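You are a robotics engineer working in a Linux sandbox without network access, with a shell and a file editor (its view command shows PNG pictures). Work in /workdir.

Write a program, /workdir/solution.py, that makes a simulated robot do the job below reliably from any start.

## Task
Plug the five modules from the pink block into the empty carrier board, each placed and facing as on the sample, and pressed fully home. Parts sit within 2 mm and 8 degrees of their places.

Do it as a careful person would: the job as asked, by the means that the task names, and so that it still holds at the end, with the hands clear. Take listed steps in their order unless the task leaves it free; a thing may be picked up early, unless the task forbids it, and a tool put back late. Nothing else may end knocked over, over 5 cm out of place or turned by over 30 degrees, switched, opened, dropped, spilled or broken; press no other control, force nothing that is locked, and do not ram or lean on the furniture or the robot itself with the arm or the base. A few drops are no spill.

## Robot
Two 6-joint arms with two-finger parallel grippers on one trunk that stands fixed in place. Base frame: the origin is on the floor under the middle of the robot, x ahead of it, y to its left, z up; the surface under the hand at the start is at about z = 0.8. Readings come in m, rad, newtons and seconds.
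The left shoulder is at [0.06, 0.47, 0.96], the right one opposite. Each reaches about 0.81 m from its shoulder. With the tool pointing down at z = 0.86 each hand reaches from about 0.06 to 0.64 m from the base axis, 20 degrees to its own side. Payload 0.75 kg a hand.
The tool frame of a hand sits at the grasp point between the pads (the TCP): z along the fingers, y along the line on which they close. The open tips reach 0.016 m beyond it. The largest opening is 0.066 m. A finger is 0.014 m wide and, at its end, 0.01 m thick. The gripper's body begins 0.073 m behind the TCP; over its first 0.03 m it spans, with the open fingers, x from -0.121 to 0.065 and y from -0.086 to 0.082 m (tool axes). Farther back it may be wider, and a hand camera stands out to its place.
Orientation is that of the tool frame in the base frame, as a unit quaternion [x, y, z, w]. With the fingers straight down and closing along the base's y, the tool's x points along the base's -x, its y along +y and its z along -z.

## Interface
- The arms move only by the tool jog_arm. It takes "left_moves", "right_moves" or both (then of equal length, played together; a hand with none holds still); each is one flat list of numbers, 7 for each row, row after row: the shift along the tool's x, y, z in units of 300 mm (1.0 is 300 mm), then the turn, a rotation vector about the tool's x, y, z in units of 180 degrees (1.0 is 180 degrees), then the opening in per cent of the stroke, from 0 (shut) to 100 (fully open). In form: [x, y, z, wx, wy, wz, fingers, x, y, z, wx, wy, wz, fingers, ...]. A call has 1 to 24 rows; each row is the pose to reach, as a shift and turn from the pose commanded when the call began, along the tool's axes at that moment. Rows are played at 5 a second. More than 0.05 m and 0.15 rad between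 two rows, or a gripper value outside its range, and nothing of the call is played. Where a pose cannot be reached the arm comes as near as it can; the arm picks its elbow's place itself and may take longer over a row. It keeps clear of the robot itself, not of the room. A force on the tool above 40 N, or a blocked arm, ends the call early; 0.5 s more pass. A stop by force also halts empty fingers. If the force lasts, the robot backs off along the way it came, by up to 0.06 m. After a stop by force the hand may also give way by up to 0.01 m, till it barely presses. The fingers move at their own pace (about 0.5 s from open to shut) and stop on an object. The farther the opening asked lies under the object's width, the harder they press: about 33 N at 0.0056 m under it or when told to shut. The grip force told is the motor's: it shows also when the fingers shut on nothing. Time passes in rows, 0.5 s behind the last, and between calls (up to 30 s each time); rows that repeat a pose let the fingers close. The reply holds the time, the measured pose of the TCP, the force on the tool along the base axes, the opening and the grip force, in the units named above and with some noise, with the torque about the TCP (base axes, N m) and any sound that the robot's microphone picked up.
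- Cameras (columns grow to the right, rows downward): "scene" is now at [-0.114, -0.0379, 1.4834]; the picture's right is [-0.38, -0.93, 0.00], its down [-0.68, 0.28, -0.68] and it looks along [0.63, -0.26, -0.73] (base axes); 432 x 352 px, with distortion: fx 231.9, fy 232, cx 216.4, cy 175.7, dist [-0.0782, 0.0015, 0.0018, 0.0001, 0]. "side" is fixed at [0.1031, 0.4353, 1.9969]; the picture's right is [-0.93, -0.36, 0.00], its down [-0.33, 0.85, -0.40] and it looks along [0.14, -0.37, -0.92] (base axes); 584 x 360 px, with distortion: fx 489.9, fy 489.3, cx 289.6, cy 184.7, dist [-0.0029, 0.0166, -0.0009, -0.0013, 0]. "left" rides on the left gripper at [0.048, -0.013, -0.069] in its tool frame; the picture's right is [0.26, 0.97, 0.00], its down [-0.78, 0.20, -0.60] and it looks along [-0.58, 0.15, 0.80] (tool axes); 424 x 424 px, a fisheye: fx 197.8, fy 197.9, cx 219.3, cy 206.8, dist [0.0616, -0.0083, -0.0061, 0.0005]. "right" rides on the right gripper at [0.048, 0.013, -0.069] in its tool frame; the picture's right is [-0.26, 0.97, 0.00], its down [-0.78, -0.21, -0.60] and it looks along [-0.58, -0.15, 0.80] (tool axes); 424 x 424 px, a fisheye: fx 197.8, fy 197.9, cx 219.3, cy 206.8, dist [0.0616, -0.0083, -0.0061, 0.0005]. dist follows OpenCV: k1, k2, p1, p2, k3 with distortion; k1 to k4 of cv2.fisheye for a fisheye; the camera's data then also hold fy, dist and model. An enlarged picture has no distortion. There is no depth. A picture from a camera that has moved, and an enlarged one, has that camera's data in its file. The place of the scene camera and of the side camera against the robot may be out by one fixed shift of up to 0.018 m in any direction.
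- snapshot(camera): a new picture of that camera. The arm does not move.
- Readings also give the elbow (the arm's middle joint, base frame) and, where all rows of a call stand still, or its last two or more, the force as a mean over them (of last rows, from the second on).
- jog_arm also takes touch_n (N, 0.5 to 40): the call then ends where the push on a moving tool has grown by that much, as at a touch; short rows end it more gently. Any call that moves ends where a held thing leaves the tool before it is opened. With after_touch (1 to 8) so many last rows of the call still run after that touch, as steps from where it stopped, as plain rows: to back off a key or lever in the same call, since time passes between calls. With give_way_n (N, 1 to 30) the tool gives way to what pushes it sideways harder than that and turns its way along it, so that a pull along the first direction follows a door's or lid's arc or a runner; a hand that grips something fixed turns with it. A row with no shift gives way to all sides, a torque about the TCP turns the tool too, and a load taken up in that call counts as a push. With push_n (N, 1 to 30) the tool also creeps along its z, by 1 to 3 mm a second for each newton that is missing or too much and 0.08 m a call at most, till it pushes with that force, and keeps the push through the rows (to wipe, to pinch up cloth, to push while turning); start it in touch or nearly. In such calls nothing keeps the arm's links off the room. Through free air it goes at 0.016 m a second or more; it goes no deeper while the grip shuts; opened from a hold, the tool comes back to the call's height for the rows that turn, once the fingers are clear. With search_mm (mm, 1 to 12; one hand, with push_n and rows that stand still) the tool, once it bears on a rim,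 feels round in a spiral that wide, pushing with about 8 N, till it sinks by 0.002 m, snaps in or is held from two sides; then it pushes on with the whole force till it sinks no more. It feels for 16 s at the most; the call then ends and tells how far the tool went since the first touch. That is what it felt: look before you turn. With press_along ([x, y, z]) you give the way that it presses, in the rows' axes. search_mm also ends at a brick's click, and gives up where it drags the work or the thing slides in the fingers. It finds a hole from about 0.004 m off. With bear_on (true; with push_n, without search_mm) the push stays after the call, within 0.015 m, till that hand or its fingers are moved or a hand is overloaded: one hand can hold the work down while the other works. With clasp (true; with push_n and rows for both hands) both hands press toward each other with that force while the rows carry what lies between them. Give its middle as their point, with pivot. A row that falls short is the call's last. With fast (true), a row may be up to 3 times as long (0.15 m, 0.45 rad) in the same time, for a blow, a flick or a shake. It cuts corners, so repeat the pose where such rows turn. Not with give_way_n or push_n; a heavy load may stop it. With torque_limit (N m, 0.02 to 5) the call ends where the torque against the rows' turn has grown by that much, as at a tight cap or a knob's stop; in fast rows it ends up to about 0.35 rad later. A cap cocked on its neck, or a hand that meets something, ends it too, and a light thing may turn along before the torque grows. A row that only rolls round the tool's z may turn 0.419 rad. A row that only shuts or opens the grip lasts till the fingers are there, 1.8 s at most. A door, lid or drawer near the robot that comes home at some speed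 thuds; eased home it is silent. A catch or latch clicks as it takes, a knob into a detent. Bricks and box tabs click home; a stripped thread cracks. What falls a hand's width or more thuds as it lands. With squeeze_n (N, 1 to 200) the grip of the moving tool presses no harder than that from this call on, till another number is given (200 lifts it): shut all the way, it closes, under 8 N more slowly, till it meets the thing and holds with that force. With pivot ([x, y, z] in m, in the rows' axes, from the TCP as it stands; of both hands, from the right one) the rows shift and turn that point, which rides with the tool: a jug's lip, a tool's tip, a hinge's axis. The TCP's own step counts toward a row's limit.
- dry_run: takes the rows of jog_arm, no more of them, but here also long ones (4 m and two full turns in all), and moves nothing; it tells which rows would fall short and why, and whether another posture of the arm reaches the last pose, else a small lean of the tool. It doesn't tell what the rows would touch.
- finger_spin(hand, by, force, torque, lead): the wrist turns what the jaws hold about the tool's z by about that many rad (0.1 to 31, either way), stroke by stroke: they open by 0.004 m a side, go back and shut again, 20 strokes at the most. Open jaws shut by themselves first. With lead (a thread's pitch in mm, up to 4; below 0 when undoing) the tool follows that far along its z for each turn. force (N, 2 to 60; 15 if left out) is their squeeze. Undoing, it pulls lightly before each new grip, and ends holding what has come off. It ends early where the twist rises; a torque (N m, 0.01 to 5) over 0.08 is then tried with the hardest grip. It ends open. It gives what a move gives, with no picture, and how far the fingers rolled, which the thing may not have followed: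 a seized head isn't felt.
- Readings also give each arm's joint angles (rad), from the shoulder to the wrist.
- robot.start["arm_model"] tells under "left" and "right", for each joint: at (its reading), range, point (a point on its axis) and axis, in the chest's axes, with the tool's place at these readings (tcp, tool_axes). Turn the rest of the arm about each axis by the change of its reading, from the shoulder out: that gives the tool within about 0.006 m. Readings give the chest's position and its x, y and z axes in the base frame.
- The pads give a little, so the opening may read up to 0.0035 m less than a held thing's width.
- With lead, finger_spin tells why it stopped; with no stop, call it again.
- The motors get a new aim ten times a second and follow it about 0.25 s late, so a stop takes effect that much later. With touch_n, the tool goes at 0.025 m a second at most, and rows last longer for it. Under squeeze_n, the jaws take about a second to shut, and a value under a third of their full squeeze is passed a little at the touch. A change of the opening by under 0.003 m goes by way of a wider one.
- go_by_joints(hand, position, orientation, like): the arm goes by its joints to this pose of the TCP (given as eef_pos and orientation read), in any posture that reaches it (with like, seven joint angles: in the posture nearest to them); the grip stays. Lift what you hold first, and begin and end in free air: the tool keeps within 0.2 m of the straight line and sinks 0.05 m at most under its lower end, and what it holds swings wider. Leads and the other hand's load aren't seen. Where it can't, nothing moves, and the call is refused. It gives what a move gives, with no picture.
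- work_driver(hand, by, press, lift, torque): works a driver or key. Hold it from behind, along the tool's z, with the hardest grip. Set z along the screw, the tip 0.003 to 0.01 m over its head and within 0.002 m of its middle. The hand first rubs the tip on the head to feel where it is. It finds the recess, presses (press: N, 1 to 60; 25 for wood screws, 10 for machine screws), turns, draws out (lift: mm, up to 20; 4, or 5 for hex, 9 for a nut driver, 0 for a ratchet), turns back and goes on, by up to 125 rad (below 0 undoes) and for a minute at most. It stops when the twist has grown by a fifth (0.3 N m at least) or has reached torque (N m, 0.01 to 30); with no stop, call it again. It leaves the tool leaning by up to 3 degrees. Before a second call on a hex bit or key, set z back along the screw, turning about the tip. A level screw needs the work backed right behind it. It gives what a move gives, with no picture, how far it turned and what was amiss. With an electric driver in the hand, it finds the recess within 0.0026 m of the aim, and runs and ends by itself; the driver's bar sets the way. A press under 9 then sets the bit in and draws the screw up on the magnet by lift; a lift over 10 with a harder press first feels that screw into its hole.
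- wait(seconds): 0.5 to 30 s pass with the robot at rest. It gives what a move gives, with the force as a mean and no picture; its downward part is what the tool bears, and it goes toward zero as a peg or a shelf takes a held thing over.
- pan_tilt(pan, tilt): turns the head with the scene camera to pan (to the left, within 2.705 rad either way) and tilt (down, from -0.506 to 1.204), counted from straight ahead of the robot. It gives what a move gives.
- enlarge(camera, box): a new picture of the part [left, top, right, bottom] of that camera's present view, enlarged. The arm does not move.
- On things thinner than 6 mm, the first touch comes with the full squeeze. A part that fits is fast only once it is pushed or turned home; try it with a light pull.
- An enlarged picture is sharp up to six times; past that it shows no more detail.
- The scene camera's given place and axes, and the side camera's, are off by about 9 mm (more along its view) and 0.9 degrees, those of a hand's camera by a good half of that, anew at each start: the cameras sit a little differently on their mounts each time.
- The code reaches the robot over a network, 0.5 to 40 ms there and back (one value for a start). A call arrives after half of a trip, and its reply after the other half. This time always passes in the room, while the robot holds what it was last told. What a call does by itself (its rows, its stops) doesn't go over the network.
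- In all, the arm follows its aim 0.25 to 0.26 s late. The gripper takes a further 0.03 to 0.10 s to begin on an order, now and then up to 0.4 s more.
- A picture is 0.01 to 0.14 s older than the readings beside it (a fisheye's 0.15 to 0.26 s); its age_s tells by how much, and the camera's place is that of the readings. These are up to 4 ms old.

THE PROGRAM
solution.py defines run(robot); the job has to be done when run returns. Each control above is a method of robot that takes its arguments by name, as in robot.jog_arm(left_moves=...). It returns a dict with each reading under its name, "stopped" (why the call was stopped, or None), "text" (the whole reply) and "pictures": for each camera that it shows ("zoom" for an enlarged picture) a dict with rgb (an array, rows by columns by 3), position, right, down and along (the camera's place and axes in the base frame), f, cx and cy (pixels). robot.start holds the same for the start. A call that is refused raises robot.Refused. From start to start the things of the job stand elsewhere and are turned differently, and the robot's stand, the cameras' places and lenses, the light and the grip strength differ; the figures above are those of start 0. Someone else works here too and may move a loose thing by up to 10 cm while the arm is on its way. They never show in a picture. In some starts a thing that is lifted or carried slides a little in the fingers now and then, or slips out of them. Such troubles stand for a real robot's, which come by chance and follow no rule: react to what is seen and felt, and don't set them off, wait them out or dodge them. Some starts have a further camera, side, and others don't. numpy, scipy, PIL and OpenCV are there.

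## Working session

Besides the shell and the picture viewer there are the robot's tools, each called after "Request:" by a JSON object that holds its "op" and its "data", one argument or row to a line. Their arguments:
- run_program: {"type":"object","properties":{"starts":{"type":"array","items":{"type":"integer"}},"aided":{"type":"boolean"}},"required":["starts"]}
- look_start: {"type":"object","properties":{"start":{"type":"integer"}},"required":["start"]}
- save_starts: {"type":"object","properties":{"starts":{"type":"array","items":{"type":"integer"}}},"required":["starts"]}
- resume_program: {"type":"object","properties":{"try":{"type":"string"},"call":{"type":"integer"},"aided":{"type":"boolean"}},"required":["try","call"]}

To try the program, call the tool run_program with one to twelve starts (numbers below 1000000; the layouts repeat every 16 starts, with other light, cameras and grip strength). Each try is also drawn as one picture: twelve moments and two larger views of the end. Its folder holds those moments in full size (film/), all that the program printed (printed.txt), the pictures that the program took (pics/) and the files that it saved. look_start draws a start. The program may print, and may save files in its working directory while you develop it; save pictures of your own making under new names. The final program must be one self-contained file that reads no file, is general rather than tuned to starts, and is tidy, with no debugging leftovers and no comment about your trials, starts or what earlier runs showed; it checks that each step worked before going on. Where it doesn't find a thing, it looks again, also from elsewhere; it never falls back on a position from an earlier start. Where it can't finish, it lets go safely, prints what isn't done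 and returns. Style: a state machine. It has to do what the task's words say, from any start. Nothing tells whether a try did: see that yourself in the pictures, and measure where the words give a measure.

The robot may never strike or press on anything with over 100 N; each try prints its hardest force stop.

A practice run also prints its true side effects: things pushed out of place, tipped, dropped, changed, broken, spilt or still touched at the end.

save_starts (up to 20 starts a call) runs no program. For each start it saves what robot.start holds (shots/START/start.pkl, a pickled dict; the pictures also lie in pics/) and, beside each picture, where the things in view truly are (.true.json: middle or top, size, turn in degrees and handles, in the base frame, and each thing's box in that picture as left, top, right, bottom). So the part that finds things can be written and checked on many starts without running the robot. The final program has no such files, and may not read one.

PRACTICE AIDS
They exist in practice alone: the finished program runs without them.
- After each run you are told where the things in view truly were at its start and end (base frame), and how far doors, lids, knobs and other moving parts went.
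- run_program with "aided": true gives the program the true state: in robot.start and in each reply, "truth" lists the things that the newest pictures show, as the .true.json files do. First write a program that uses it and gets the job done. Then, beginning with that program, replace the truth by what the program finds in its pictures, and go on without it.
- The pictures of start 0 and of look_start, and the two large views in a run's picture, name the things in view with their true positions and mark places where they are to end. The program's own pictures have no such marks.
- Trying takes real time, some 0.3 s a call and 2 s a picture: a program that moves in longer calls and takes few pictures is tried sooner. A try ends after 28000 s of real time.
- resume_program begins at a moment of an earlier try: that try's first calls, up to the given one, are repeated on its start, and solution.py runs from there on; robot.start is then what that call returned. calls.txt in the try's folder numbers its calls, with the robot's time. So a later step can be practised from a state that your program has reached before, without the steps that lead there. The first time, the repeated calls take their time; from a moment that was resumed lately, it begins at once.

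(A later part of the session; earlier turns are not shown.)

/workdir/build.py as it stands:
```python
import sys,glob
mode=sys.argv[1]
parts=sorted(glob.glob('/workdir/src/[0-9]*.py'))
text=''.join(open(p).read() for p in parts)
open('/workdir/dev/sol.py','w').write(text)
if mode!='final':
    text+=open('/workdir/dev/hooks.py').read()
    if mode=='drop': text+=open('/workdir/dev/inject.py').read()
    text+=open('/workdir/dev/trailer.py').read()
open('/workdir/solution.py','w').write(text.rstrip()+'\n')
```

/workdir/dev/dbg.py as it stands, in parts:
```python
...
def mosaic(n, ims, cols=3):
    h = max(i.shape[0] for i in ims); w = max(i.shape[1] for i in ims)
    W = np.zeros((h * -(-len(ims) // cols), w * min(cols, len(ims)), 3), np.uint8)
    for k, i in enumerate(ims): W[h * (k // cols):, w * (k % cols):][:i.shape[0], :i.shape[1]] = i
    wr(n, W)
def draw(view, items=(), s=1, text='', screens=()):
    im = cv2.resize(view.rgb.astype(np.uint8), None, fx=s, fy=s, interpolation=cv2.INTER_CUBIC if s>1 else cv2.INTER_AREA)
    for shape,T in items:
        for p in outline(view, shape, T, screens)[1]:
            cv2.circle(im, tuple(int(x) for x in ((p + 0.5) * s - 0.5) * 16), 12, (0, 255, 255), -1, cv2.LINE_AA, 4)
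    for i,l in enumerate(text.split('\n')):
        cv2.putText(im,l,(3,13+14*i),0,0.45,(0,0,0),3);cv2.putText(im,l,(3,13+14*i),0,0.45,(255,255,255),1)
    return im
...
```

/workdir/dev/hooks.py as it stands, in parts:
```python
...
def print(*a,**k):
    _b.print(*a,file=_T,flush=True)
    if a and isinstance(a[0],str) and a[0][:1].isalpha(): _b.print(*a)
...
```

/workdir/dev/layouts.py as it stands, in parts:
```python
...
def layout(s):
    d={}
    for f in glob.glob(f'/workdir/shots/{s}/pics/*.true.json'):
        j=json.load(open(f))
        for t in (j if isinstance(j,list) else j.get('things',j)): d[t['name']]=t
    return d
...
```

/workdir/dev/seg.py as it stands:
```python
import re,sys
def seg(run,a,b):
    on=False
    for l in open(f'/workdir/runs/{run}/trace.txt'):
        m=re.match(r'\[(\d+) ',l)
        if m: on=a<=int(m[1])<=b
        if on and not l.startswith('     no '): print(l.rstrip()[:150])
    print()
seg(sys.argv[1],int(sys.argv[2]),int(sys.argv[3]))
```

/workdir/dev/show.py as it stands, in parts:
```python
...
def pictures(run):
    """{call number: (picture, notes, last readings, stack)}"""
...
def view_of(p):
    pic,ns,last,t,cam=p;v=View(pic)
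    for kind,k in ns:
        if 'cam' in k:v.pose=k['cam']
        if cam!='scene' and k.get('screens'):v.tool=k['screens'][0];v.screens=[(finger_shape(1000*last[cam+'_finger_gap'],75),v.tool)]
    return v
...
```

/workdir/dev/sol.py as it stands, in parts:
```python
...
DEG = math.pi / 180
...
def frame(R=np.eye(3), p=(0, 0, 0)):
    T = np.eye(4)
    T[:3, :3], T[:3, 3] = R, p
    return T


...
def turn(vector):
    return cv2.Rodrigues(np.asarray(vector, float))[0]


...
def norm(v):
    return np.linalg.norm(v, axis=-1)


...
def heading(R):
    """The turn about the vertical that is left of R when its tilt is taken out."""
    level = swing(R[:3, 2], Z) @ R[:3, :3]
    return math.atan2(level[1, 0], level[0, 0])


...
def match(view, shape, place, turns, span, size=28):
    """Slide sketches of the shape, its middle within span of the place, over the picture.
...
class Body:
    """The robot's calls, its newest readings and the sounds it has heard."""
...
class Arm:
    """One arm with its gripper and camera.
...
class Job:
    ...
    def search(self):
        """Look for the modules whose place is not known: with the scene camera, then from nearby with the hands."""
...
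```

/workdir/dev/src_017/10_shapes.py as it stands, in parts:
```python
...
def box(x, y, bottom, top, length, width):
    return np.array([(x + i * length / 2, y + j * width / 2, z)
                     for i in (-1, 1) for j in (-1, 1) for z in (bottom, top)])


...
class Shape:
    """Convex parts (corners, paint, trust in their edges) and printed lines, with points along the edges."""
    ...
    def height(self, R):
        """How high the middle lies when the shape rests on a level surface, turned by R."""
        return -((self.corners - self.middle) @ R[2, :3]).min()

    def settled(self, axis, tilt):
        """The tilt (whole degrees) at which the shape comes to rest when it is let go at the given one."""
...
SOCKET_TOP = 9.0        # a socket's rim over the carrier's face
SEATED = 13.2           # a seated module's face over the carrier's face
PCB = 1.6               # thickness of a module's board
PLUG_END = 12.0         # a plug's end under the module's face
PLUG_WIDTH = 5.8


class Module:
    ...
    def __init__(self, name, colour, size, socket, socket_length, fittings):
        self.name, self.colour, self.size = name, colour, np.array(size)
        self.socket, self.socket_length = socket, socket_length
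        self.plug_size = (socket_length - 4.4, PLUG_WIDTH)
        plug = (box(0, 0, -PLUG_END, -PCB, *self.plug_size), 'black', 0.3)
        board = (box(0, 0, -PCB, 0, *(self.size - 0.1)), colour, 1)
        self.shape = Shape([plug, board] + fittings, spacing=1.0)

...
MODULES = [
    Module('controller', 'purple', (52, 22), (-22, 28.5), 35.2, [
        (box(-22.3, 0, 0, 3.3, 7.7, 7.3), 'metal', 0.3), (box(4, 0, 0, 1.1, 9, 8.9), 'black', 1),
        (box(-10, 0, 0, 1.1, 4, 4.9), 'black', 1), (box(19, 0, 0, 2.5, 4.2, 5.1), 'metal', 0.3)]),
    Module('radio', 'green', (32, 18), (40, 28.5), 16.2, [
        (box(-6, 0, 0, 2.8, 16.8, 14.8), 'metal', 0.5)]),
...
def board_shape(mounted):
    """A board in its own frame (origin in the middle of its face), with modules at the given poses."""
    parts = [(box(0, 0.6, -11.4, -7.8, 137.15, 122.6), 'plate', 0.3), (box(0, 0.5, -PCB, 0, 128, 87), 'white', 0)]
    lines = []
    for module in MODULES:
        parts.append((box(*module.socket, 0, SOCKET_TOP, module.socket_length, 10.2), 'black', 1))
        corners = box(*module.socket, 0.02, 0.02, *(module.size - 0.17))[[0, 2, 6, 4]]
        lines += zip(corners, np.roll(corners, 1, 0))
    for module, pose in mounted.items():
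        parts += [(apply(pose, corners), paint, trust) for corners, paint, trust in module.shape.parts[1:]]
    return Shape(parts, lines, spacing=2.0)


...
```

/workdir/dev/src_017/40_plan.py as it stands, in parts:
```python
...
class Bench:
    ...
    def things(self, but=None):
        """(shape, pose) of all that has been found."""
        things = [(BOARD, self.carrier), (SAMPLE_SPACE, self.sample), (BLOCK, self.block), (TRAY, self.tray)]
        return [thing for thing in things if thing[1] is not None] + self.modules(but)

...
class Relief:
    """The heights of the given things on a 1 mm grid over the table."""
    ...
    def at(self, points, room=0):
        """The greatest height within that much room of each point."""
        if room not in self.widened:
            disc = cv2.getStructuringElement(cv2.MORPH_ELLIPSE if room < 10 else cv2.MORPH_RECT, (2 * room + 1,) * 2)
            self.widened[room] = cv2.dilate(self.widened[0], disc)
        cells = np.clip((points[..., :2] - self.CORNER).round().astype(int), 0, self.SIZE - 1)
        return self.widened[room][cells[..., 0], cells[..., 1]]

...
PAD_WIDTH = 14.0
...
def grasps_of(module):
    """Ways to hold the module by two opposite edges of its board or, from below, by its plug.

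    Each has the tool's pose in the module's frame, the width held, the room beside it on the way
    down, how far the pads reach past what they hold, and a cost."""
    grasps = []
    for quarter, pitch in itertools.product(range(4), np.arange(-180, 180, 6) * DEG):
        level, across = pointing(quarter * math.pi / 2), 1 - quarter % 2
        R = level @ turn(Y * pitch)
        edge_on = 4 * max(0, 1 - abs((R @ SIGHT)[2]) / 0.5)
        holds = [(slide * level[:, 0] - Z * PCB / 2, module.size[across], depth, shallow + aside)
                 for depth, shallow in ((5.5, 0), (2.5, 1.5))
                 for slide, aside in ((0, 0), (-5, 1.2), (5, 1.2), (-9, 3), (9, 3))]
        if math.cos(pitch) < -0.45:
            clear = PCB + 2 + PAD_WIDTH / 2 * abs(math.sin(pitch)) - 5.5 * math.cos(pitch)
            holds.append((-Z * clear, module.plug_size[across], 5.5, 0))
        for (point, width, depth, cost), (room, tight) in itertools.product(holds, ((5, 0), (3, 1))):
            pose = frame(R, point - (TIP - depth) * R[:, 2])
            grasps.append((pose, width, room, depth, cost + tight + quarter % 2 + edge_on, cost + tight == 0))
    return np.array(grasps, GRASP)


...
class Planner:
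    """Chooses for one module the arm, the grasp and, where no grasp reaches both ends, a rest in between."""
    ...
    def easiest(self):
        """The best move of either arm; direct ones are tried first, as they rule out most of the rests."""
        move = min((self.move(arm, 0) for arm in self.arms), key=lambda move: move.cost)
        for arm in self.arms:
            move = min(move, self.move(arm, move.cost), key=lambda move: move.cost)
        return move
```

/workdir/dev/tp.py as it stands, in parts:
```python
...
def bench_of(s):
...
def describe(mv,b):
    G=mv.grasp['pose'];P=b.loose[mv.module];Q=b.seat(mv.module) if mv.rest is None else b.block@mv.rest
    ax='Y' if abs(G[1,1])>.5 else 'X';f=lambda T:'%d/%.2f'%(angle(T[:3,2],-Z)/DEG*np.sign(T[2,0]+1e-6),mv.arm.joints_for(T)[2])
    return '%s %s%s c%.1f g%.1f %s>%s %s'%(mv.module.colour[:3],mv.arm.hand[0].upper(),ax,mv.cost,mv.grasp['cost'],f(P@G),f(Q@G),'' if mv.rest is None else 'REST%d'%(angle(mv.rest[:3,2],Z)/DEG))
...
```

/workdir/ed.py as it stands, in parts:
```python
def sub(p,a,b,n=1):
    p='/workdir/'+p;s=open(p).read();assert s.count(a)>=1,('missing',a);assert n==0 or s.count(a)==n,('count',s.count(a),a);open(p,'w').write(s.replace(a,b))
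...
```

```bash
cd /workdir/dev && python3 seg.py 017_start38 175 410 | grep -v "^        " | cut -c1-130 | head -150
```

```text
[175 t398] PLAN
   move green RYplug c40.3 g0.0 d5.5 -10/0.76>0/1.28 REST180
[175 t398] APPROACH green
     fit identify green e0.90 c0.62 d0.55 [446.  -39.7 822.8] yaw -93.2 tilt 171.6
     fit follow_block block e0.00 c0.00 d99.00 [ 419.1 -181.2  809. ] yaw -90.6 tilt 0.0
   move green RYplug c40.5 g0.0 d5.5 -14/0.79>-6/1.19 REST180
[177 t434] GRASP green
grasp (radio): the fingers closed to 7.5 mm
[187 t453] RECOVER green
[191 t459] SEARCH
     fit follow_block block e1.00 c0.00 d0.87 [ 419.  -181.2  810.2] yaw -90.6 tilt 0.9
     fit identify green e0.88 c0.58 d8.01 [439.7 -40.9 829.3] yaw -151.8 tilt 170.8
[196 t464] PLAN
   move green RYplug c40.3 g0.0 d5.5 14/0.86>6/1.20 REST180
[196 t464] APPROACH green
     fit identify green e0.91 c0.65 d0.53 [445.1 -40.8 824. ] yaw -121.2 tilt 171.6
     fit follow_block block e0.00 c0.00 d99.00 [ 419.  -181.2  809. ] yaw -90.6 tilt 0.0
   move green RYplug c40.3 g0.0 d5.5 14/0.83>6/1.20 REST180
[198 t505] GRASP green
grasp (radio): the fingers closed to 7.7 mm
[209 t530] RECOVER green
[213 t535] SEARCH
     fit follow_block block e1.00 c0.00 d0.87 [ 419.1 -181.2  810.2] yaw -90.6 tilt 0.9
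     fit identify green e0.91 c0.51 d15.21 [450.6 -42.7 814.6] yaw 170.4 tilt 170.9
     fit identify green e0.91 c0.53 d14.40 [447.9 -42.2 817.9] yaw -173.2 tilt 170.7
     fit identify green e0.95 c0.58 d7.04 [436.6 -40.7 831.3] yaw -149.6 tilt 170.7
[219 t540] PLAN
   move green RYplug c43.3 g0.0 d5.5 -14/0.88>-6/1.19 REST180
[219 t540] APPROACH green
     fit identify green e0.91 c0.58 d0.59 [443.1 -41.1 823. ] yaw -120.7 tilt 172.8
     fit follow_block block e0.00 c0.00 d99.00 [ 419.1 -181.2  809. ] yaw -90.6 tilt 0.0
   move green RYplug c43.2 g0.0 d5.5 -13/0.82>-6/1.19 REST180
[221 t584] GRASP green
   gap -2.0999999999999996 held [ 0.3  0.   0.3  0.   0.1 -0.2]
[231 t605] CARRY green
drop injected at 0.7 green [ 409. -118.  843.]
carry (radio): injected
[234 t613] RECOVER green
[239 t619] SEARCH
     fit follow_block block e1.00 c0.00 d0.87 [ 419.  -181.2  810.2] yaw -90.6 tilt 0.9
     fit identify green e0.99 c0.70 d9.11 [ 418.4 -106.   801. ] yaw 9.8 tilt 176.3
[242 t623] PLAN
   move green RYplug c38.0 g1.0 d5.5 45/1.54>-53/1.80 REST84
[242 t623] APPROACH green
     fit identify green e0.92 c0.65 d0.42 [ 417.3 -102.4  803.3] yaw -46.1 tilt 178.5
     fit follow_block block e1.00 c0.00 d5.05 [ 419.1 -177.5  809. ] yaw -90.6 tilt 0.0
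   move green RYplug c38.0 g1.0 d5.5 43/1.48>-53/1.79 REST84
[245 t652] PLAN green
   move green RXplug c40.8 g1.0 d5.5 -5/1.11>-6/1.18 REST180
[245 t652] APPROACH green
     fit identify green e0.91 c0.68 d0.45 [ 417.6 -104.2  802.9] yaw -154.1 tilt 179.3
     fit follow_block block e1.00 c0.00 d5.05 [ 419.1 -179.2  809. ] yaw -90.7 tilt 0.0
   move green RXplug c40.6 g1.0 d5.5 0/0.98>0/1.28 REST180
[247 t684] GRASP green
grasp (radio): the fingers closed to 13.7 mm
[257 t704] RECOVER green
[261 t708] SEARCH
     fit follow_block block e0.99 c0.00 d0.87 [ 419.1 -181.1  810.2] yaw -90.7 tilt 0.9
     fit identify green e0.97 c0.69 d9.52 [ 421.  -106.2  796.8] yaw -155.7 tilt 175.6
[264 t713] PLAN
   move green RXplug c40.7 g1.0 d5.5 4/1.09>0/1.29 REST180
[264 t713] APPROACH green
     fit identify green e0.89 c0.69 d0.54 [ 417.3 -103.8  803.3] yaw -8.5 tilt 175.5
     fit follow_block block e1.00 c0.00 d0.82 [ 420.  -179.6  809. ] yaw -90.9 tilt 0.0
   move green RXplug c40.7 g1.0 d5.5 4/1.07>0/1.28 REST180
[266 t739] GRASP green
grasp (radio): the fingers closed to 13.8 mm
[275 t755] RECOVER green
[279 t760] SEARCH
     fit follow_block block e1.00 c0.00 d0.87 [ 419.1 -181.1  810.2] yaw -90.7 tilt 0.9
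     fit identify green e0.98 c0.68 d9.54 [ 424.4 -106.5  794.3] yaw -171.8 tilt 175.2
[282 t764] PLAN
   move green RXplug c41.4 g1.0 d5.5 -12/0.84>-12/1.10 REST180
[282 t764] APPROACH green
     fit identify green e0.85 c0.69 d0.47 [ 418.7 -103.5  803.8] yaw -3.0 tilt 179.0
     fit follow_block block e1.00 c0.00 d0.41 [ 420.  -179.8  809.3] yaw -91.1 tilt 0.0
   move green RXplug c41.8 g1.0 d5.5 -10/0.74>-12/1.09 REST180
[284 t788] GRASP green
   gap -1.8999999999999986 held [ 0.   0.  -0.5 -0.  -0.2 -0.1]
[293 t807] CARRY green
[296 t819] ALIGN green
     fit fit_held green e0.92 c0.00 d1.02 [ 397.1 -149.5  829.4] yaw -94.7 tilt 175.2
     fit follow_block block e0.93 c0.00 d0.24 [ 420.4 -179.7  809.2] yaw -90.6 tilt 0.2
   held [ 1.3 -0.  -0.2  0.3 -5.   0.2] goal [-0.2  0.1  0.  -0.  -0.  -0.6]
[297 t819] SET_DOWN green
[304 t825] RELEASE green
[307 t828] INSPECT green
     fit identify green e0.90 c0.76 d0.48 [ 394.8 -153.   813.4] yaw -116.2 tilt 178.9
     fit follow_block block e0.84 c0.00 d0.26 [ 420.4 -179.8  809.4] yaw -90.6 tilt 0.2
[308 t828] PLAN green
   move green RYplug c39.6 g0.0 d5.5 -1/1.29>0/1.27 REST180
[308 t828] APPROACH green
     fit identify green e0.88 c0.76 d0.60 [ 394.7 -152.7  812.6] yaw 37.8 tilt 177.7
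     fit follow_block block e0.95 c0.00 d0.29 [ 420.7 -179.7  809.1] yaw -90.8 tilt 0.1
   move green RYplug c39.6 g0.0 d5.5 2/1.33>0/1.27 REST180
[312 t853] GRASP green
   gap -2.0 held [ 1.6 -0.  -0.4 -0.3  0.2 -0.1]
[321 t870] CARRY green
[322 t872] ALIGN green
     fit fit_held green e0.94 c0.00 d0.86 [ 395.8 -150.2  827.5] yaw 170.4 tilt 177.2
     fit follow_block block e0.99 c0.00 d0.31 [ 420.7 -179.6  809. ] yaw -90.8 tilt 0.1
   held [ 2.9 -0.2  0.1  1.5  2.5  0.7] goal [-0.  -0.1  0.  -0.  -0.  -0. ]
[323 t872] SET_DOWN green
[330 t878] RELEASE green
[333 t881] INSPECT green
     fit identify green e0.90 c0.78 d0.62 [ 396.6 -151.6  813.2] yaw 49.8 tilt 177.5
     fit follow_block block e0.96 c0.00 d0.30 [ 420.9 -179.3  809.3] yaw -90.8 tilt 0.1
[334 t881] PLAN green
   move green RYplug c39.6 g0.0 d5.5 2/1.32>0/1.27 REST180
[334 t881] APPROACH green
     fit identify green e0.85 c0.77 d0.56 [ 396.8 -151.3  812.6] yaw -42.4 tilt 178.3
     fit follow_block block e0.96 c0.00 d0.30 [ 421.  -179.2  808.8] yaw -90.8 tilt 0.0
   move green RYplug c39.6 g0.0 d5.5 1/1.30>0/1.27 REST180
[336 t894] GRASP green
   gap -2.3 held [ 0.6 -0.  -0.7  0.  -0.  -0.1]
[345 t914] CARRY green
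[346 t916] ALIGN green
     fit fit_held green e0.94 c0.00 d0.97 [ 394.4 -150.8  824.3] yaw 34.9 tilt 178.7
     fit follow_block block e0.99 c0.00 d0.31 [ 420.6 -179.4  808.9] yaw -90.8 tilt 0.1
   held [ 1.6 -0.1  2.2  0.6 -0.9  0.3] goal [0.4 0.2 0.  0.  0.  0. ]
[347 t916] SET_DOWN green
[353 t921] RELEASE green
[356 t924] INSPECT green
     fit identify green e0.89 c0.78 d0.57 [ 397.7 -152.1  813.6] yaw -4.3 tilt 176.4
     fit follow_block block e0.93 c0.00 d0.33 [ 420.8 -179.8  809.4] yaw -90.8 tilt 0.1
[357 t924] PLAN green
   move green RYplug c39.4 g0.0 d5.5 39/0.61>-53/1.03 REST84
[357 t924] APPROACH green
     fit identify green e0.88 c0.71 d0.53 [ 397.3 -150.6  813.1] yaw 109.7 tilt 177.5
     fit follow_block block e0.97 c0.00 d0.26 [ 420.7 -178.1  809.3] yaw -90.7 tilt 0.1
   move green RYplug c40.4 g0.0 d5.5 39/0.55>-53/1.02 REST84
[360 t940] GRASP green
grasp (radio): the fingers closed to 7.5 mm
[368 t958] RECOVER green
[372 t963] SEARCH
     fit follow_block block e1.00 c0.00 d0.86 [ 419.3 -180.8  810.2] yaw -90.7 tilt 1.0
     fit identify green e0.98 c0.75 d7.10 [ 392.9 -152.6  815.5] yaw 50.4 tilt 176.1
[375 t968] PLAN
   move green LYplug c35.8 g2.1 d5.5 -49/0.78>48/0.74 REST84
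[375 t968] APPROACH green
     fit identify green e0.87 c0.69 d0.53 [ 395.5 -150.4  809. ] yaw -21.1 tilt 179.2
     fit follow_block block e0.91 c0.00 d0.26 [ 419.3 -176.4  806.6] yaw -90.0 tilt 0.5
   move green LYplug c34.8 g2.1 d5.5 -47/0.71>48/0.77 REST84
[378 t986] GRASP green
grasp (radio): the fingers closed to 7.7 mm
[389 t1004] RECOVER green
[393 t1010] SEARCH
search: the left arm stopped: stopped in row 7 (left hand): the held thing left the tool; the commanded pose is now the measured o
[395 t1017] RECOVER
[396 t1018] SEARCH
```

```bash
cd /workdir/dev && python3 seg.py 017_start38 145 152 | cut -c1-130; python3 seg.py 017_start38 393 520 | grep -v "^        " | grep -v follow_block | cut -c1-130 | head -90; python3 show.py 017_start38 146 150 151 500 508 166
```

```text
[145 t287] PLAN
   move red RY c7.9 g0.0 d5.5 -12/0.83>-12/1.10 REST0
[145 t287] APPROACH red
approach (thumbstick): the module is not where it was
[147 t329] RECOVER red
[149 t333] SEARCH
     fit follow_block block e1.00 c0.00 d0.87 [ 419.1 -181.2  810.2] yaw -90.6 tilt 0.9
     fit identify red e0.99 c0.54 d8.88 [549.7 -75.4 814.8] yaw 68.6 tilt 37.7
[152 t338] PLAN
   move yellow LY c17.5 g1.2 d5.5 -24/1.03>-39/0.64 REST14
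[152 t338] APPROACH yellow
     fit identify yellow e0.93 c0.79 d0.27 [501.7  56.  812.1] yaw 154.6 tilt 0.0
     fit follow_block block e0.00 c0.00 d99.00 [ 419.1 -181.2  809. ] yaw -90.6 tilt 0.0
   move yellow LY c19.9 g3.0 d5.5 -23/1.02>-39/0.60 REST14

[393 t1010] SEARCH
search: the left arm stopped: stopped in row 7 (left hand): the held thing left the tool; the commanded pose is now the measured o
[395 t1017] RECOVER
[396 t1018] SEARCH
     fit identify green e0.83 c0.34 d16.10 [ 656.9 -250.8  805.4] yaw 96.5 tilt 15.3
[410 t1067] PLAN
   move green RX c9.8 g1.0 d5.5 -20/0.67>-6/1.20 REST0
[410 t1067] APPROACH green
approach (radio): the module is not where it was
[412 t1081] RECOVER green
[414 t1085] SEARCH
     fit identify green e0.85 c0.36 d15.38 [ 656.4 -245.4  810.1] yaw 142.7 tilt 155.6
     fit identify green e0.87 c0.41 d5.34 [ 647.8 -230.5  818.1] yaw -144.5 tilt 154.3
[431 t1148] PLAN
plan: the radio module is out of reach
[431 t1148] PLAN
plan: the keypad module is out of reach
[431 t1148] PLAN
plan: the thumbstick module is out of reach
[431 t1148] PLAN
[431 t1148] SEARCH
     fit identify yellow e0.69 c0.49 d10.54 [380.8 -67.1 827.5] yaw -96.6 tilt 179.2
     fit identify red e0.97 c0.54 d9.03 [550.  -75.4 814.5] yaw 68.5 tilt 37.6
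     fit identify red e0.97 c0.54 d9.05 [550.1 -75.4 814.4] yaw 68.5 tilt 37.7
     fit identify yellow e0.97 c0.74 d10.49 [500.9  66.  812.2] yaw 151.2 tilt 36.9
     fit identify red e0.96 c0.52 d9.06 [549.9 -75.5 814.7] yaw 67.7 tilt 37.3
     fit identify red e0.95 c0.52 d8.92 [549.6 -75.4 815. ] yaw 67.7 tilt 37.3
     fit identify red e0.94 c0.53 d8.02 [549.2 -75.6 815.4] yaw 67.0 tilt 37.2
     fit identify red e0.94 c0.53 d7.98 [549.5 -75.7 815.2] yaw 66.6 tilt 37.1
[439 t1162] PLAN
plan: the keypad module is out of reach
[439 t1162] PLAN
plan: the thumbstick module is out of reach
[439 t1162] PLAN
[439 t1162] SEARCH
     fit identify yellow e0.70 c0.49 d10.70 [380.6 -67.1 827.7] yaw -96.3 tilt 179.1
     fit identify red e0.98 c0.54 d8.88 [548.8 -75.3 815.8] yaw 68.5 tilt 37.8
     fit identify red e0.98 c0.54 d8.86 [548.8 -75.3 815.7] yaw 68.5 tilt 37.8
     fit identify yellow e0.97 c0.74 d10.46 [500.7  66.  812.5] yaw 151.2 tilt 36.9
     fit identify yellow e0.72 c0.50 d11.11 [390.2 -68.8 818.2] yaw 67.6 tilt 169.1
     fit identify red e0.97 c0.53 d8.96 [549.8 -75.5 814.9] yaw 67.6 tilt 37.2
     fit identify red e0.97 c0.53 d8.96 [549.6 -75.4 815.1] yaw 67.6 tilt 37.2
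     fit identify yellow e0.97 c0.74 d10.03 [500.6  66.  812.6] yaw 150.8 tilt 37.0
     fit identify red e0.95 c0.54 d8.01 [549.3 -75.6 815.3] yaw 67.0 tilt 37.1
     fit identify red e0.94 c0.53 d8.01 [549.3 -75.6 815.4] yaw 66.8 tilt 37.1
     fit identify red e0.88 c0.47 d6.39 [554.4 -73.6 809.5] yaw 64.6 tilt 37.9
     fit identify red e0.88 c0.47 d6.40 [554.4 -73.6 809.5] yaw 64.6 tilt 38.0
     fit identify red e0.95 c0.55 d3.01 [552.8 -74.8 809.5] yaw 67.8 tilt 38.4
     fit identify red e0.97 c0.55 d2.99 [552.8 -74.8 809.5] yaw 68.1 tilt 38.5
[451 t1263] PLAN
plan: the keypad module is out of reach
[451 t1263] PLAN
plan: the thumbstick module is out of reach
[451 t1263] PLAN
[451 t1263] SEARCH
     fit identify yellow e0.69 c0.49 d10.63 [380.6 -67.1 827.6] yaw -116.2 tilt 179.2
     fit identify red e0.97 c0.54 d8.90 [549.8 -75.4 814.8] yaw 68.6 tilt 37.5
     fit identify red e0.98 c0.54 d8.88 [549.8 -75.4 814.8] yaw 68.4 tilt 37.5
     fit identify yellow e0.98 c0.74 d10.45 [500.6  66.  812.5] yaw 151.1 tilt 36.9
     fit identify yellow e0.74 c0.51 d10.30 [386.1 -67.7 823.3] yaw 96.9 tilt 169.5
     fit identify red e0.96 c0.53 d8.76 [549.3 -75.3 815.3] yaw 67.9 tilt 37.5
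     fit identify red e0.97 c0.53 d8.74 [549.  -75.3 815.6] yaw 67.9 tilt 37.5
     fit identify yellow e0.99 c0.75 d10.09 [500.6  66.  812.6] yaw 150.9 tilt 37.0
     fit identify red e0.95 c0.53 d7.98 [549.7 -75.7 815. ] yaw 66.7 tilt 37.0
     fit identify red e0.95 c0.53 d7.99 [549.5 -75.7 815.1] yaw 66.5 tilt 36.9
     fit identify yellow e0.99 c0.74 d10.18 [499.4  65.9 813.8] yaw 151.0 tilt 36.8
     fit identify yellow e0.84 c0.34 d4.98 [ 426.4 -112.8  812. ] yaw 174.8 tilt 107.1
     fit identify red e0.91 c0.48 d6.42 [554.9 -74.  809.1] yaw 63.6 tilt 36.9
     fit identify red e0.97 c0.55 d2.99 [552.1 -74.9 809.6] yaw 67.9 tilt 38.5
     fit identify red e0.98 c0.55 d2.99 [552.  -74.9 809.7] yaw 68.1 tilt 38.6
     fit identify red e0.98 c0.62 d1.60 [552.7 -73.1 809.1] yaw 68.0 tilt 37.5
     fit identify red e0.95 c0.62 d1.60 [552.7 -73.1 809.1] yaw 68.0 tilt 37.5
[470 t1379] PLAN
plan: the keypad module is out of reach
[470 t1379] PLAN
plan: the thumbstick module is out of reach
[470 t1379] PLAN
[470 t1379] SEARCH
     fit identify yellow e0.69 c0.48 d10.83 [381.2 -67.2 826.9] yaw -85.8 tilt 179.4
     fit identify red e0.99 c0.54 d8.93 [549.1 -75.3 815.4] yaw 68.7 tilt 37.8
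     fit identify red e0.99 c0.54 d8.90 [549.  -75.2 815.6] yaw 68.8 tilt 37.8
     fit identify yellow e0.98 c0.74 d10.46 [500.9  66.  812.2] yaw 151.2 tilt 36.9
     fit identify yellow e0.70 c0.50 d11.03 [391.6 -68.9 816.4] yaw 79.6 tilt 169.2
     fit identify red e0.97 c0.53 d8.76 [549.3 -75.4 815.4] yaw 67.7 tilt 37.2
     fit identify red e0.97 c0.53 d8.79 [549.2 -75.4 815.5] yaw 67.8 tilt 37.3
     fit identify yellow e0.98 c0.74 d10.03 [500.6  66.  812.5] yaw 150.9 tilt 37.0
     fit identify red e0.94 c0.54 d7.97 [549.3 -75.6 815.3] yaw 67.1 tilt 37.1
     fit identify red e0.95 c0.53 d8.02 [549.5 -75.6 815.2] yaw 66.7 tilt 37.0
     fit identify yellow e0.99 c0.74 d10.13 [499.6  65.9 813.6] yaw 151.0 tilt 36.8
     fit identify yellow e0.85 c0.34 d4.83 [ 428.  -111.9  809.9] yaw -45.2 tilt 176.1
```

View /workdir/v/t.png

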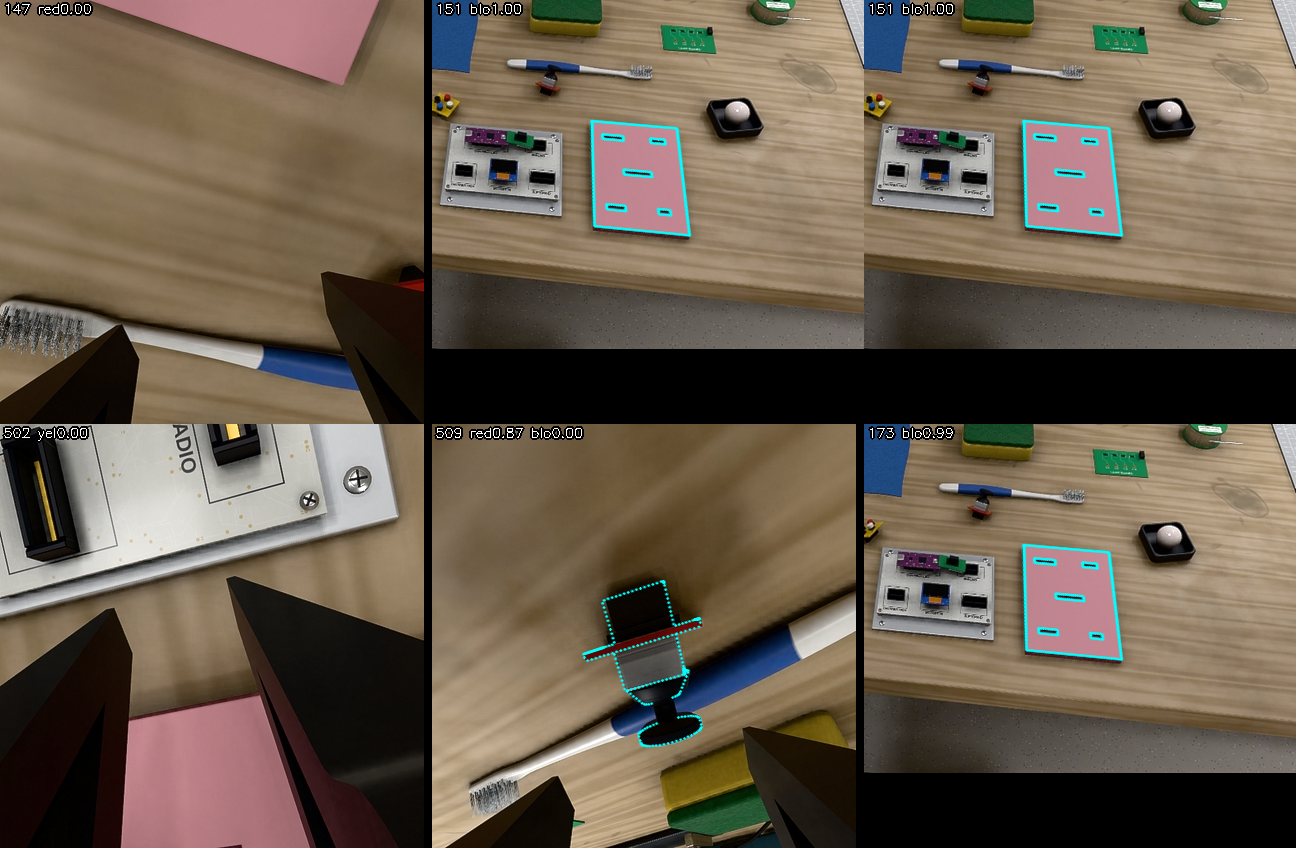

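```bash
cd /workdir/dev && python3 - <<'E'
from show import *
P=pictures('017_start38');ims=[]
for a in (176,197,243,246,295,358):
    n=min(k for k in P if k>=a);v=view_of(P[n]);ims.append(draw(v,[],1,str(n)))
mosaic('t',ims,3)
E
```

```text
(no output)
```

View /workdir/v/t.png

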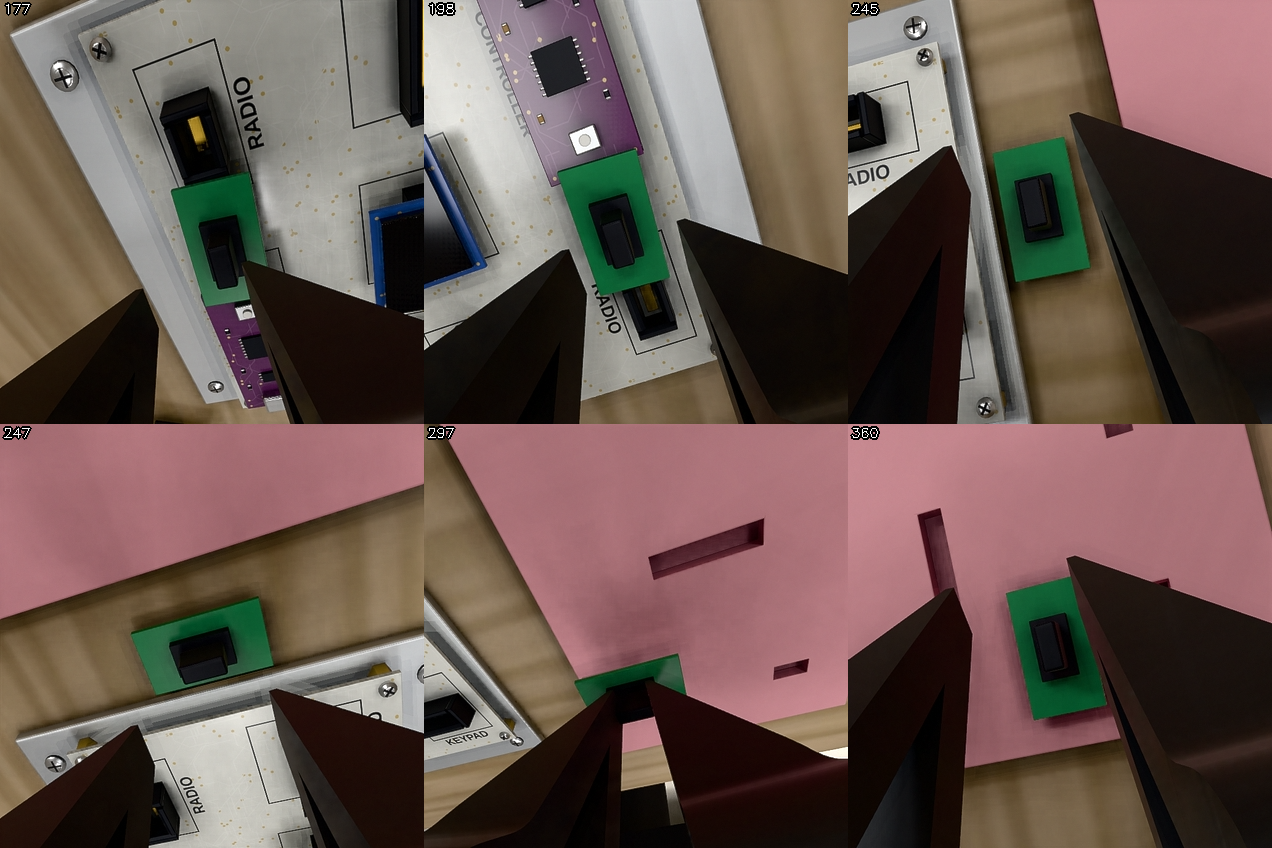

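```bash
cd /workdir/runs && python3 - <<'E'
import glob,re,numpy as np
for f in sorted(glob.glob('01[3-7]_*/trace.txt')):
    out=[];st=''
    for l in open(f):
        if l.startswith('['):st=l.split()[2:]
        m=re.match(r'   held \[(.*?)\]',l)
        if m:
            v=np.array(m[1].split(),float)
            if np.abs(v[:3]).max()>3.5 or np.abs(v[3:]).max()>6: out.append('%s %s'%(st[-1][:3],v.round(0).astype(int).tolist()))
        if 'left the' in l: out.append(l.strip()[:60])
    print(f[:-10],' | '.join(out))
E
```

```text
014_start10 
014_start3 red [-1, -1, 4, 0, 1, 0]
014_start5 
014_start6 gre [3, 0, -3, 7, 3, 0]
014_start7 pur [-1, 0, -6, 4, 0, 0] | red [-5, 0, -2, -1, -3, 2] | gre [3, 0, -6, 4, 0, 0]
014_start8 blu [1, 0, -4, -1, 0, 0] | yel [-2, 0, -4, 2, 0, 0]
015_start16 
015_start17 
015_start18 
015_start20 yel [-4, 0, -1, -2, 1, 3] | yel [2, 0, -4, 2, 0, 1]
015_start27 
015_start28 
015_start29 red [-1, 0, -6, -1, -22, -1] | red [-1, 0, 5, 2, 22, 1]
015_start30 blu [-2, 0, -4, 2, 0, 0]
016_start33 blu [-6, 1, 13, -1, 36, -2]
016_start35 
016_start38 gre [-2, 0, -5, 0, 0, 0]
016_start40 yel [-2, 0, -5, 1, 0, 0]
016_start42 
016_start46 yel [-4, 0, -3, 1, 0, 0] | pur [-4, 0, -4, -1, 0, 0]
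017_start35 gre [8, 0, 13, -2, -46, 1] | yel [6, 0, 8, -8, -28, -2]
017_start38 search: the left arm stopped: stopped in row 7 (left hand): 
017_start40 pur [1, 0, -4, -2, 1, 0] | red [6, 0, -6, 2, 0, 1]
017_start42 red [-2, 0, -4, 1, 0, 0] | blu [1, 0, 1, -1, 17, 4] | blu [-4, 0, 2, 1, -1, 0] | gre [-4, 0, -2, -1, 3, 2]
017_start44 yel [-1, 0, -4, -3, 0, 0]
017_start46 
```

```bash
cd /workdir/dev && python3 - <<'E'
import glob,re,numpy as np,pickle
for f in sorted(glob.glob('../runs/01[2-7]_*/log.pkl')):
    L=pickle.load(open(f,'rb'));first={};last={};out=[]
    grabbed=set()
    for name,k,r,t in L:
        for x in r.get('truth',[]) if isinstance(r,dict) else []:
            n=x['name']
            if 'module' not in n: continue
            c=1000*np.array(x['centre']);n=n.split()[0]
            if n in grabbed: continue
            if n in last and np.linalg.norm(c-last[n][0])>15:
                if c[2]<822 and 'grasp' not in t and 'align' not in t and 'inspect' not in t: out.append('%s %s y%d t%d -> %s y%d t%d (%s)'%(n,last[n][0][:2].round().astype(int),last[n][1],last[n][2],c.round().astype(int),x.get('yaw',0),x.get('tilt',0),t[:25]))
                grabbed.add(n)
            last[n]=(c,x.get('yaw',0),x.get('tilt',0))
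    print(f[8:-8],' | '.join(out))
E
```

```text
012_start1 
012_start2 
013_start15 purple [ 293 -149] y56 t0 -> [ 326 -213  806] y54 t49 (play<move<travel<approach)
013_start2 
013_start4 
013_start9 yellow [554  71] y61 t0 -> [560 101 810] y61 t0 (play<move<travel<approach)
014_start10 
014_start3 purple [ 495 -103] y170 t0 -> [ 495 -166  807] y170 t47 (play<move<travel<approach)
014_start5 blue [442  78] y36 t0 -> [438  22 807] y26 t38 (play<move<travel<approach)
014_start6 
014_start7 yellow [ 320 -243] y-172 t0 -> [ 322 -308  809] y-173 t38 (play<move<travel<approach)
014_start8 
015_start16 
015_start17 purple [457  96] y-111 t0 -> [450 167 808] y-111 t0 (play<move<travel<approach)
015_start18 yellow [ 307 -144] y-42 t0 -> [ 310 -207  810] y-44 t26 (play<move<travel<approach)
015_start20 green [ 555 -160] y-1 t0 -> [ 555 -228  807] y3 t58 (play<move<travel<approach)
015_start27 
015_start28 green [249 125] y68 t0 -> [230 166 808] y65 t0 (play<move<travel<approach)
015_start29 yellow [ 481 -118] y-163 t0 -> [ 423 -132  810] y-163 t0 (play<move<travel<approach)
015_start30 purple [ 424 -168] y-153 t0 -> [ 479 -209  806] y-148 t47 (play<move<travel<approach)
016_start33 
016_start35 green [ 501 -178] y-15 t0 -> [ 505 -236  806] y-9 t55 (play<move<travel<approach)
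016_start38 
016_start40 blue [334  22] y166 t0 -> [337  46 807] y166 t37 (play<move<travel<approach)
016_start42 
016_start46 
017_start35 
017_start38 red [ 545 -130] y31 t0 -> [563 -61 816] y69 t38 (play<move<travel<approach)
017_start40 green [ 346 -217] y174 t0 -> [ 370 -303  806] y172 t56 (play<move<travel<approach)
017_start42 
017_start44 
017_start46 
```

```bash
cd /workdir && python3 - <<'E'
from ed import *
sub('src/10_shapes.py',"PLUG_WIDTH = 5.8\n","PLUG_WIDTH = 5.8\nCOLLAR_END = SEATED - SOCKET_TOP    # the wider root of a plug, which comes to lie on the socket's rim\n")
sub('src/10_shapes.py',"""        self.shape = Shape([plug, board] + fittings, spacing=1.0)""","""        collar = (box(0, 0, -COLLAR_END, -PCB, socket_length - 0.4, PLUG_WIDTH + 4), 'black', 0.3)
        self.shape = Shape([plug, board, collar] + fittings, spacing=1.0)""")
sub('src/10_shapes.py',"module.shape.parts[1:]]","module.shape.parts[1:]]")
sub('src/40_plan.py',"clear = PCB + 2 + PAD_WIDTH","clear = COLLAR_END + 1.3 + PAD_WIDTH")
E
python3 build.py dev; cd dev; cat > tm.py <<'E'
from tp import *
def cases(seed,n):
    rng=np.random.default_rng(seed)
    while n:
        s=int(rng.integers(16));b=bench_of(s);d=layout(s)
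        t=d['black parts tray'];b.tray=frame(turn(Z*t['yaw']*DEG),(*1000*np.array(t['centre'][:2]),816))
        m=MODULES[rng.integers(5)];P=b.loose.pop(m);a=rng.uniform(0,6.283);r=rng.uniform(30,90)
        p=P[:2,3]+r*np.array([np.cos(a),np.sin(a)])
        if Relief(b.things()).at(np.array([*p,0]),25)>801 or p[0]<225 or p[0]>b.block[0,3]+140: continue
        tilt=m.shape.settled(X,int(rng.choice([-30,30])))
        R=turn(Z*(heading(P)+rng.normal(0,.3)))@turn(X*tilt*DEG)
        b.loose[m]=frame(R,np.array([*p,800+m.shape.height(R)])-R@m.shape.middle)
        n-=1;yield s,b,m,tilt
if __name__=='__main__':
  for s,b,m,tilt in cases(int(sys.argv[1]),int(sys.argv[2])):
    class R:start=pickle.load(open(f'/workdir/shots/{s}/start.pkl','rb'))
    body=Body(R);arms=[Arm(body,h) for h in('left','right')];t0=time.time()
    mv=Planner(b,arms,m,b.loose[m]).easiest()
    print(s,b.loose[m][:2,3].round(),int(heading(b.loose[m])/DEG),tilt,describe(mv,b),'%.0fs'%(time.time()-t0),flush=True)
E
(timeout 560 python3 tm.py 1 70 > /tmp/a.txt & timeout 560 python3 tm.py 2 70 > /tmp/b.txt; wait); cat /tmp/a.txt /tmp/b.txt | python3 -c "
import sys,re,numpy as np
L=sys.stdin.readlines();c=np.array([float(re.search(r' c([\d.]+|inf)',l)[1]) for l in L])
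print(len(c),[(t,int((c>t).sum())) for t in (10,15,20,25,30,40,1e9)])
print(''.join(l for l,x in zip(L,c) if x>24))"
```

```text
140 [(10, 45), (15, 27), (20, 8), (25, 6), (30, 3), (40, 3), (1000000000.0, 2)]
4 [613. 105.] -52 41 red LY cinf g0.0 139/0.30>180/0.30  0s
13 [579. 149.] 59 52 pur LX c24.1 g4.4 -14/0.77>-14/0.78 REST51 2s
6 [557. 126.] 164 -41 yel LX c28.5 g4.0 -36/0.63>-36/0.69 REST41 1s
9 [511.  32.] 16 52 pur LX c25.8 g3.2 19/0.73>20/0.85 REST51 2s
6 [559. 102.] 155 41 yel RX c42.8 g3.7 -55/0.45>-36/1.05 REST59 1s
7 [508.  -3.] 100 60 gre RX c27.9 g2.4 30/0.75>30/1.00 REST59 5s
4 [591. -88.] 10 -41 yel LY cinf g0.0 139/0.30>180/0.30  0s
```

```bash
cd /workdir/runs && python3 - <<'E'
import glob,re,collections
res=collections.defaultdict(list)
for f in sorted(glob.glob('01[2-7]_*/trace.txt')):
    mv=None;st='';held=None
    for l in open(f):
        if l.startswith('['):st=l.split()[2]
        if l.startswith('   move'):mv=l.split()
        if st=='ALIGN' and 'fit_held' in l: held=l.split()[-1]
        if st=='INSPECT' and 'identify' in l and mv[-1].startswith('REST'):
            res[mv[1],mv[-1]].append('%s:%s%s>%s'%(f[1:3],mv[2],'',l.split()[-1].split('.')[0]))
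for k in sorted(res):print(k,' '.join(res[k]))
E
```

```text
('blue', 'REST0') 14:LX>38 14:RX>0 15:RY>38 15:RX>38 15:RX>39 15:RX>39 15:RX>39 15:RX>39 15:RX>39 15:RX>0 16:LY>38 16:RY>0 16:RX>38
('blue', 'REST180') 17:LXplug>179 17:RYplug>177
('blue', 'REST40') 15:RX>38
('blue', 'REST78') 16:LX>38
('green', 'REST0') 14:RY>0 14:RY>0 14:LY>0 15:RX>0 16:RX>0 16:RX>0 16:RX>0
('green', 'REST180') 17:RXplug>178 17:RYplug>177 17:RYplug>176
('green', 'REST46') 17:RY>43 17:LY>55
('green', 'REST59') 15:RX>64
('purple', 'REST0') 14:RX>0 14:RY>0 15:RY>0 15:RY>0 15:RX>5 15:RX>0 16:RY>0 16:RX>0 16:RY>0 17:RX>0 17:RY>0
('purple', 'REST14') 16:LY>0
('purple', 'REST52') 16:LX>47
('red', 'REST0') 14:RY>0 14:RY>0 14:RY>0 15:RY>0 15:RY>0 15:RY>0 16:RY>0 17:RY>0
('red', 'REST101') 17:LY>99
('red', 'REST14') 16:LY>0 17:RY>0
('yellow', 'REST0') 14:RX>0 14:RX>0 15:LX>0 15:RX>0 16:RX>0 17:RY>0 17:LX>0 17:LX>0 17:LX>38 17:LX>0
('yellow', 'REST14') 14:LY>0
('yellow', 'REST15') 15:RY>2
```

```bash
cd /workdir/dev && python3 - <<'E'
from show import *
P=pictures('017_start38');ims=[]
for a,c in ((243,(185,205)),(246,(205,235)),(358,(200,225)),(508,(210,185))):
    n=min(k for k in P if k>=a);v=view_of(P[n]);im=v.rgb[c[1]-70:c[1]+70,c[0]-70:c[0]+70]
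    im=(255*(im/255)**0.5).astype(np.uint8);ims.append(cv2.resize(im,None,fx=3,fy=3,interpolation=cv2.INTER_CUBIC))
mosaic('t',ims,2)
E
```

```text
(no output)
```

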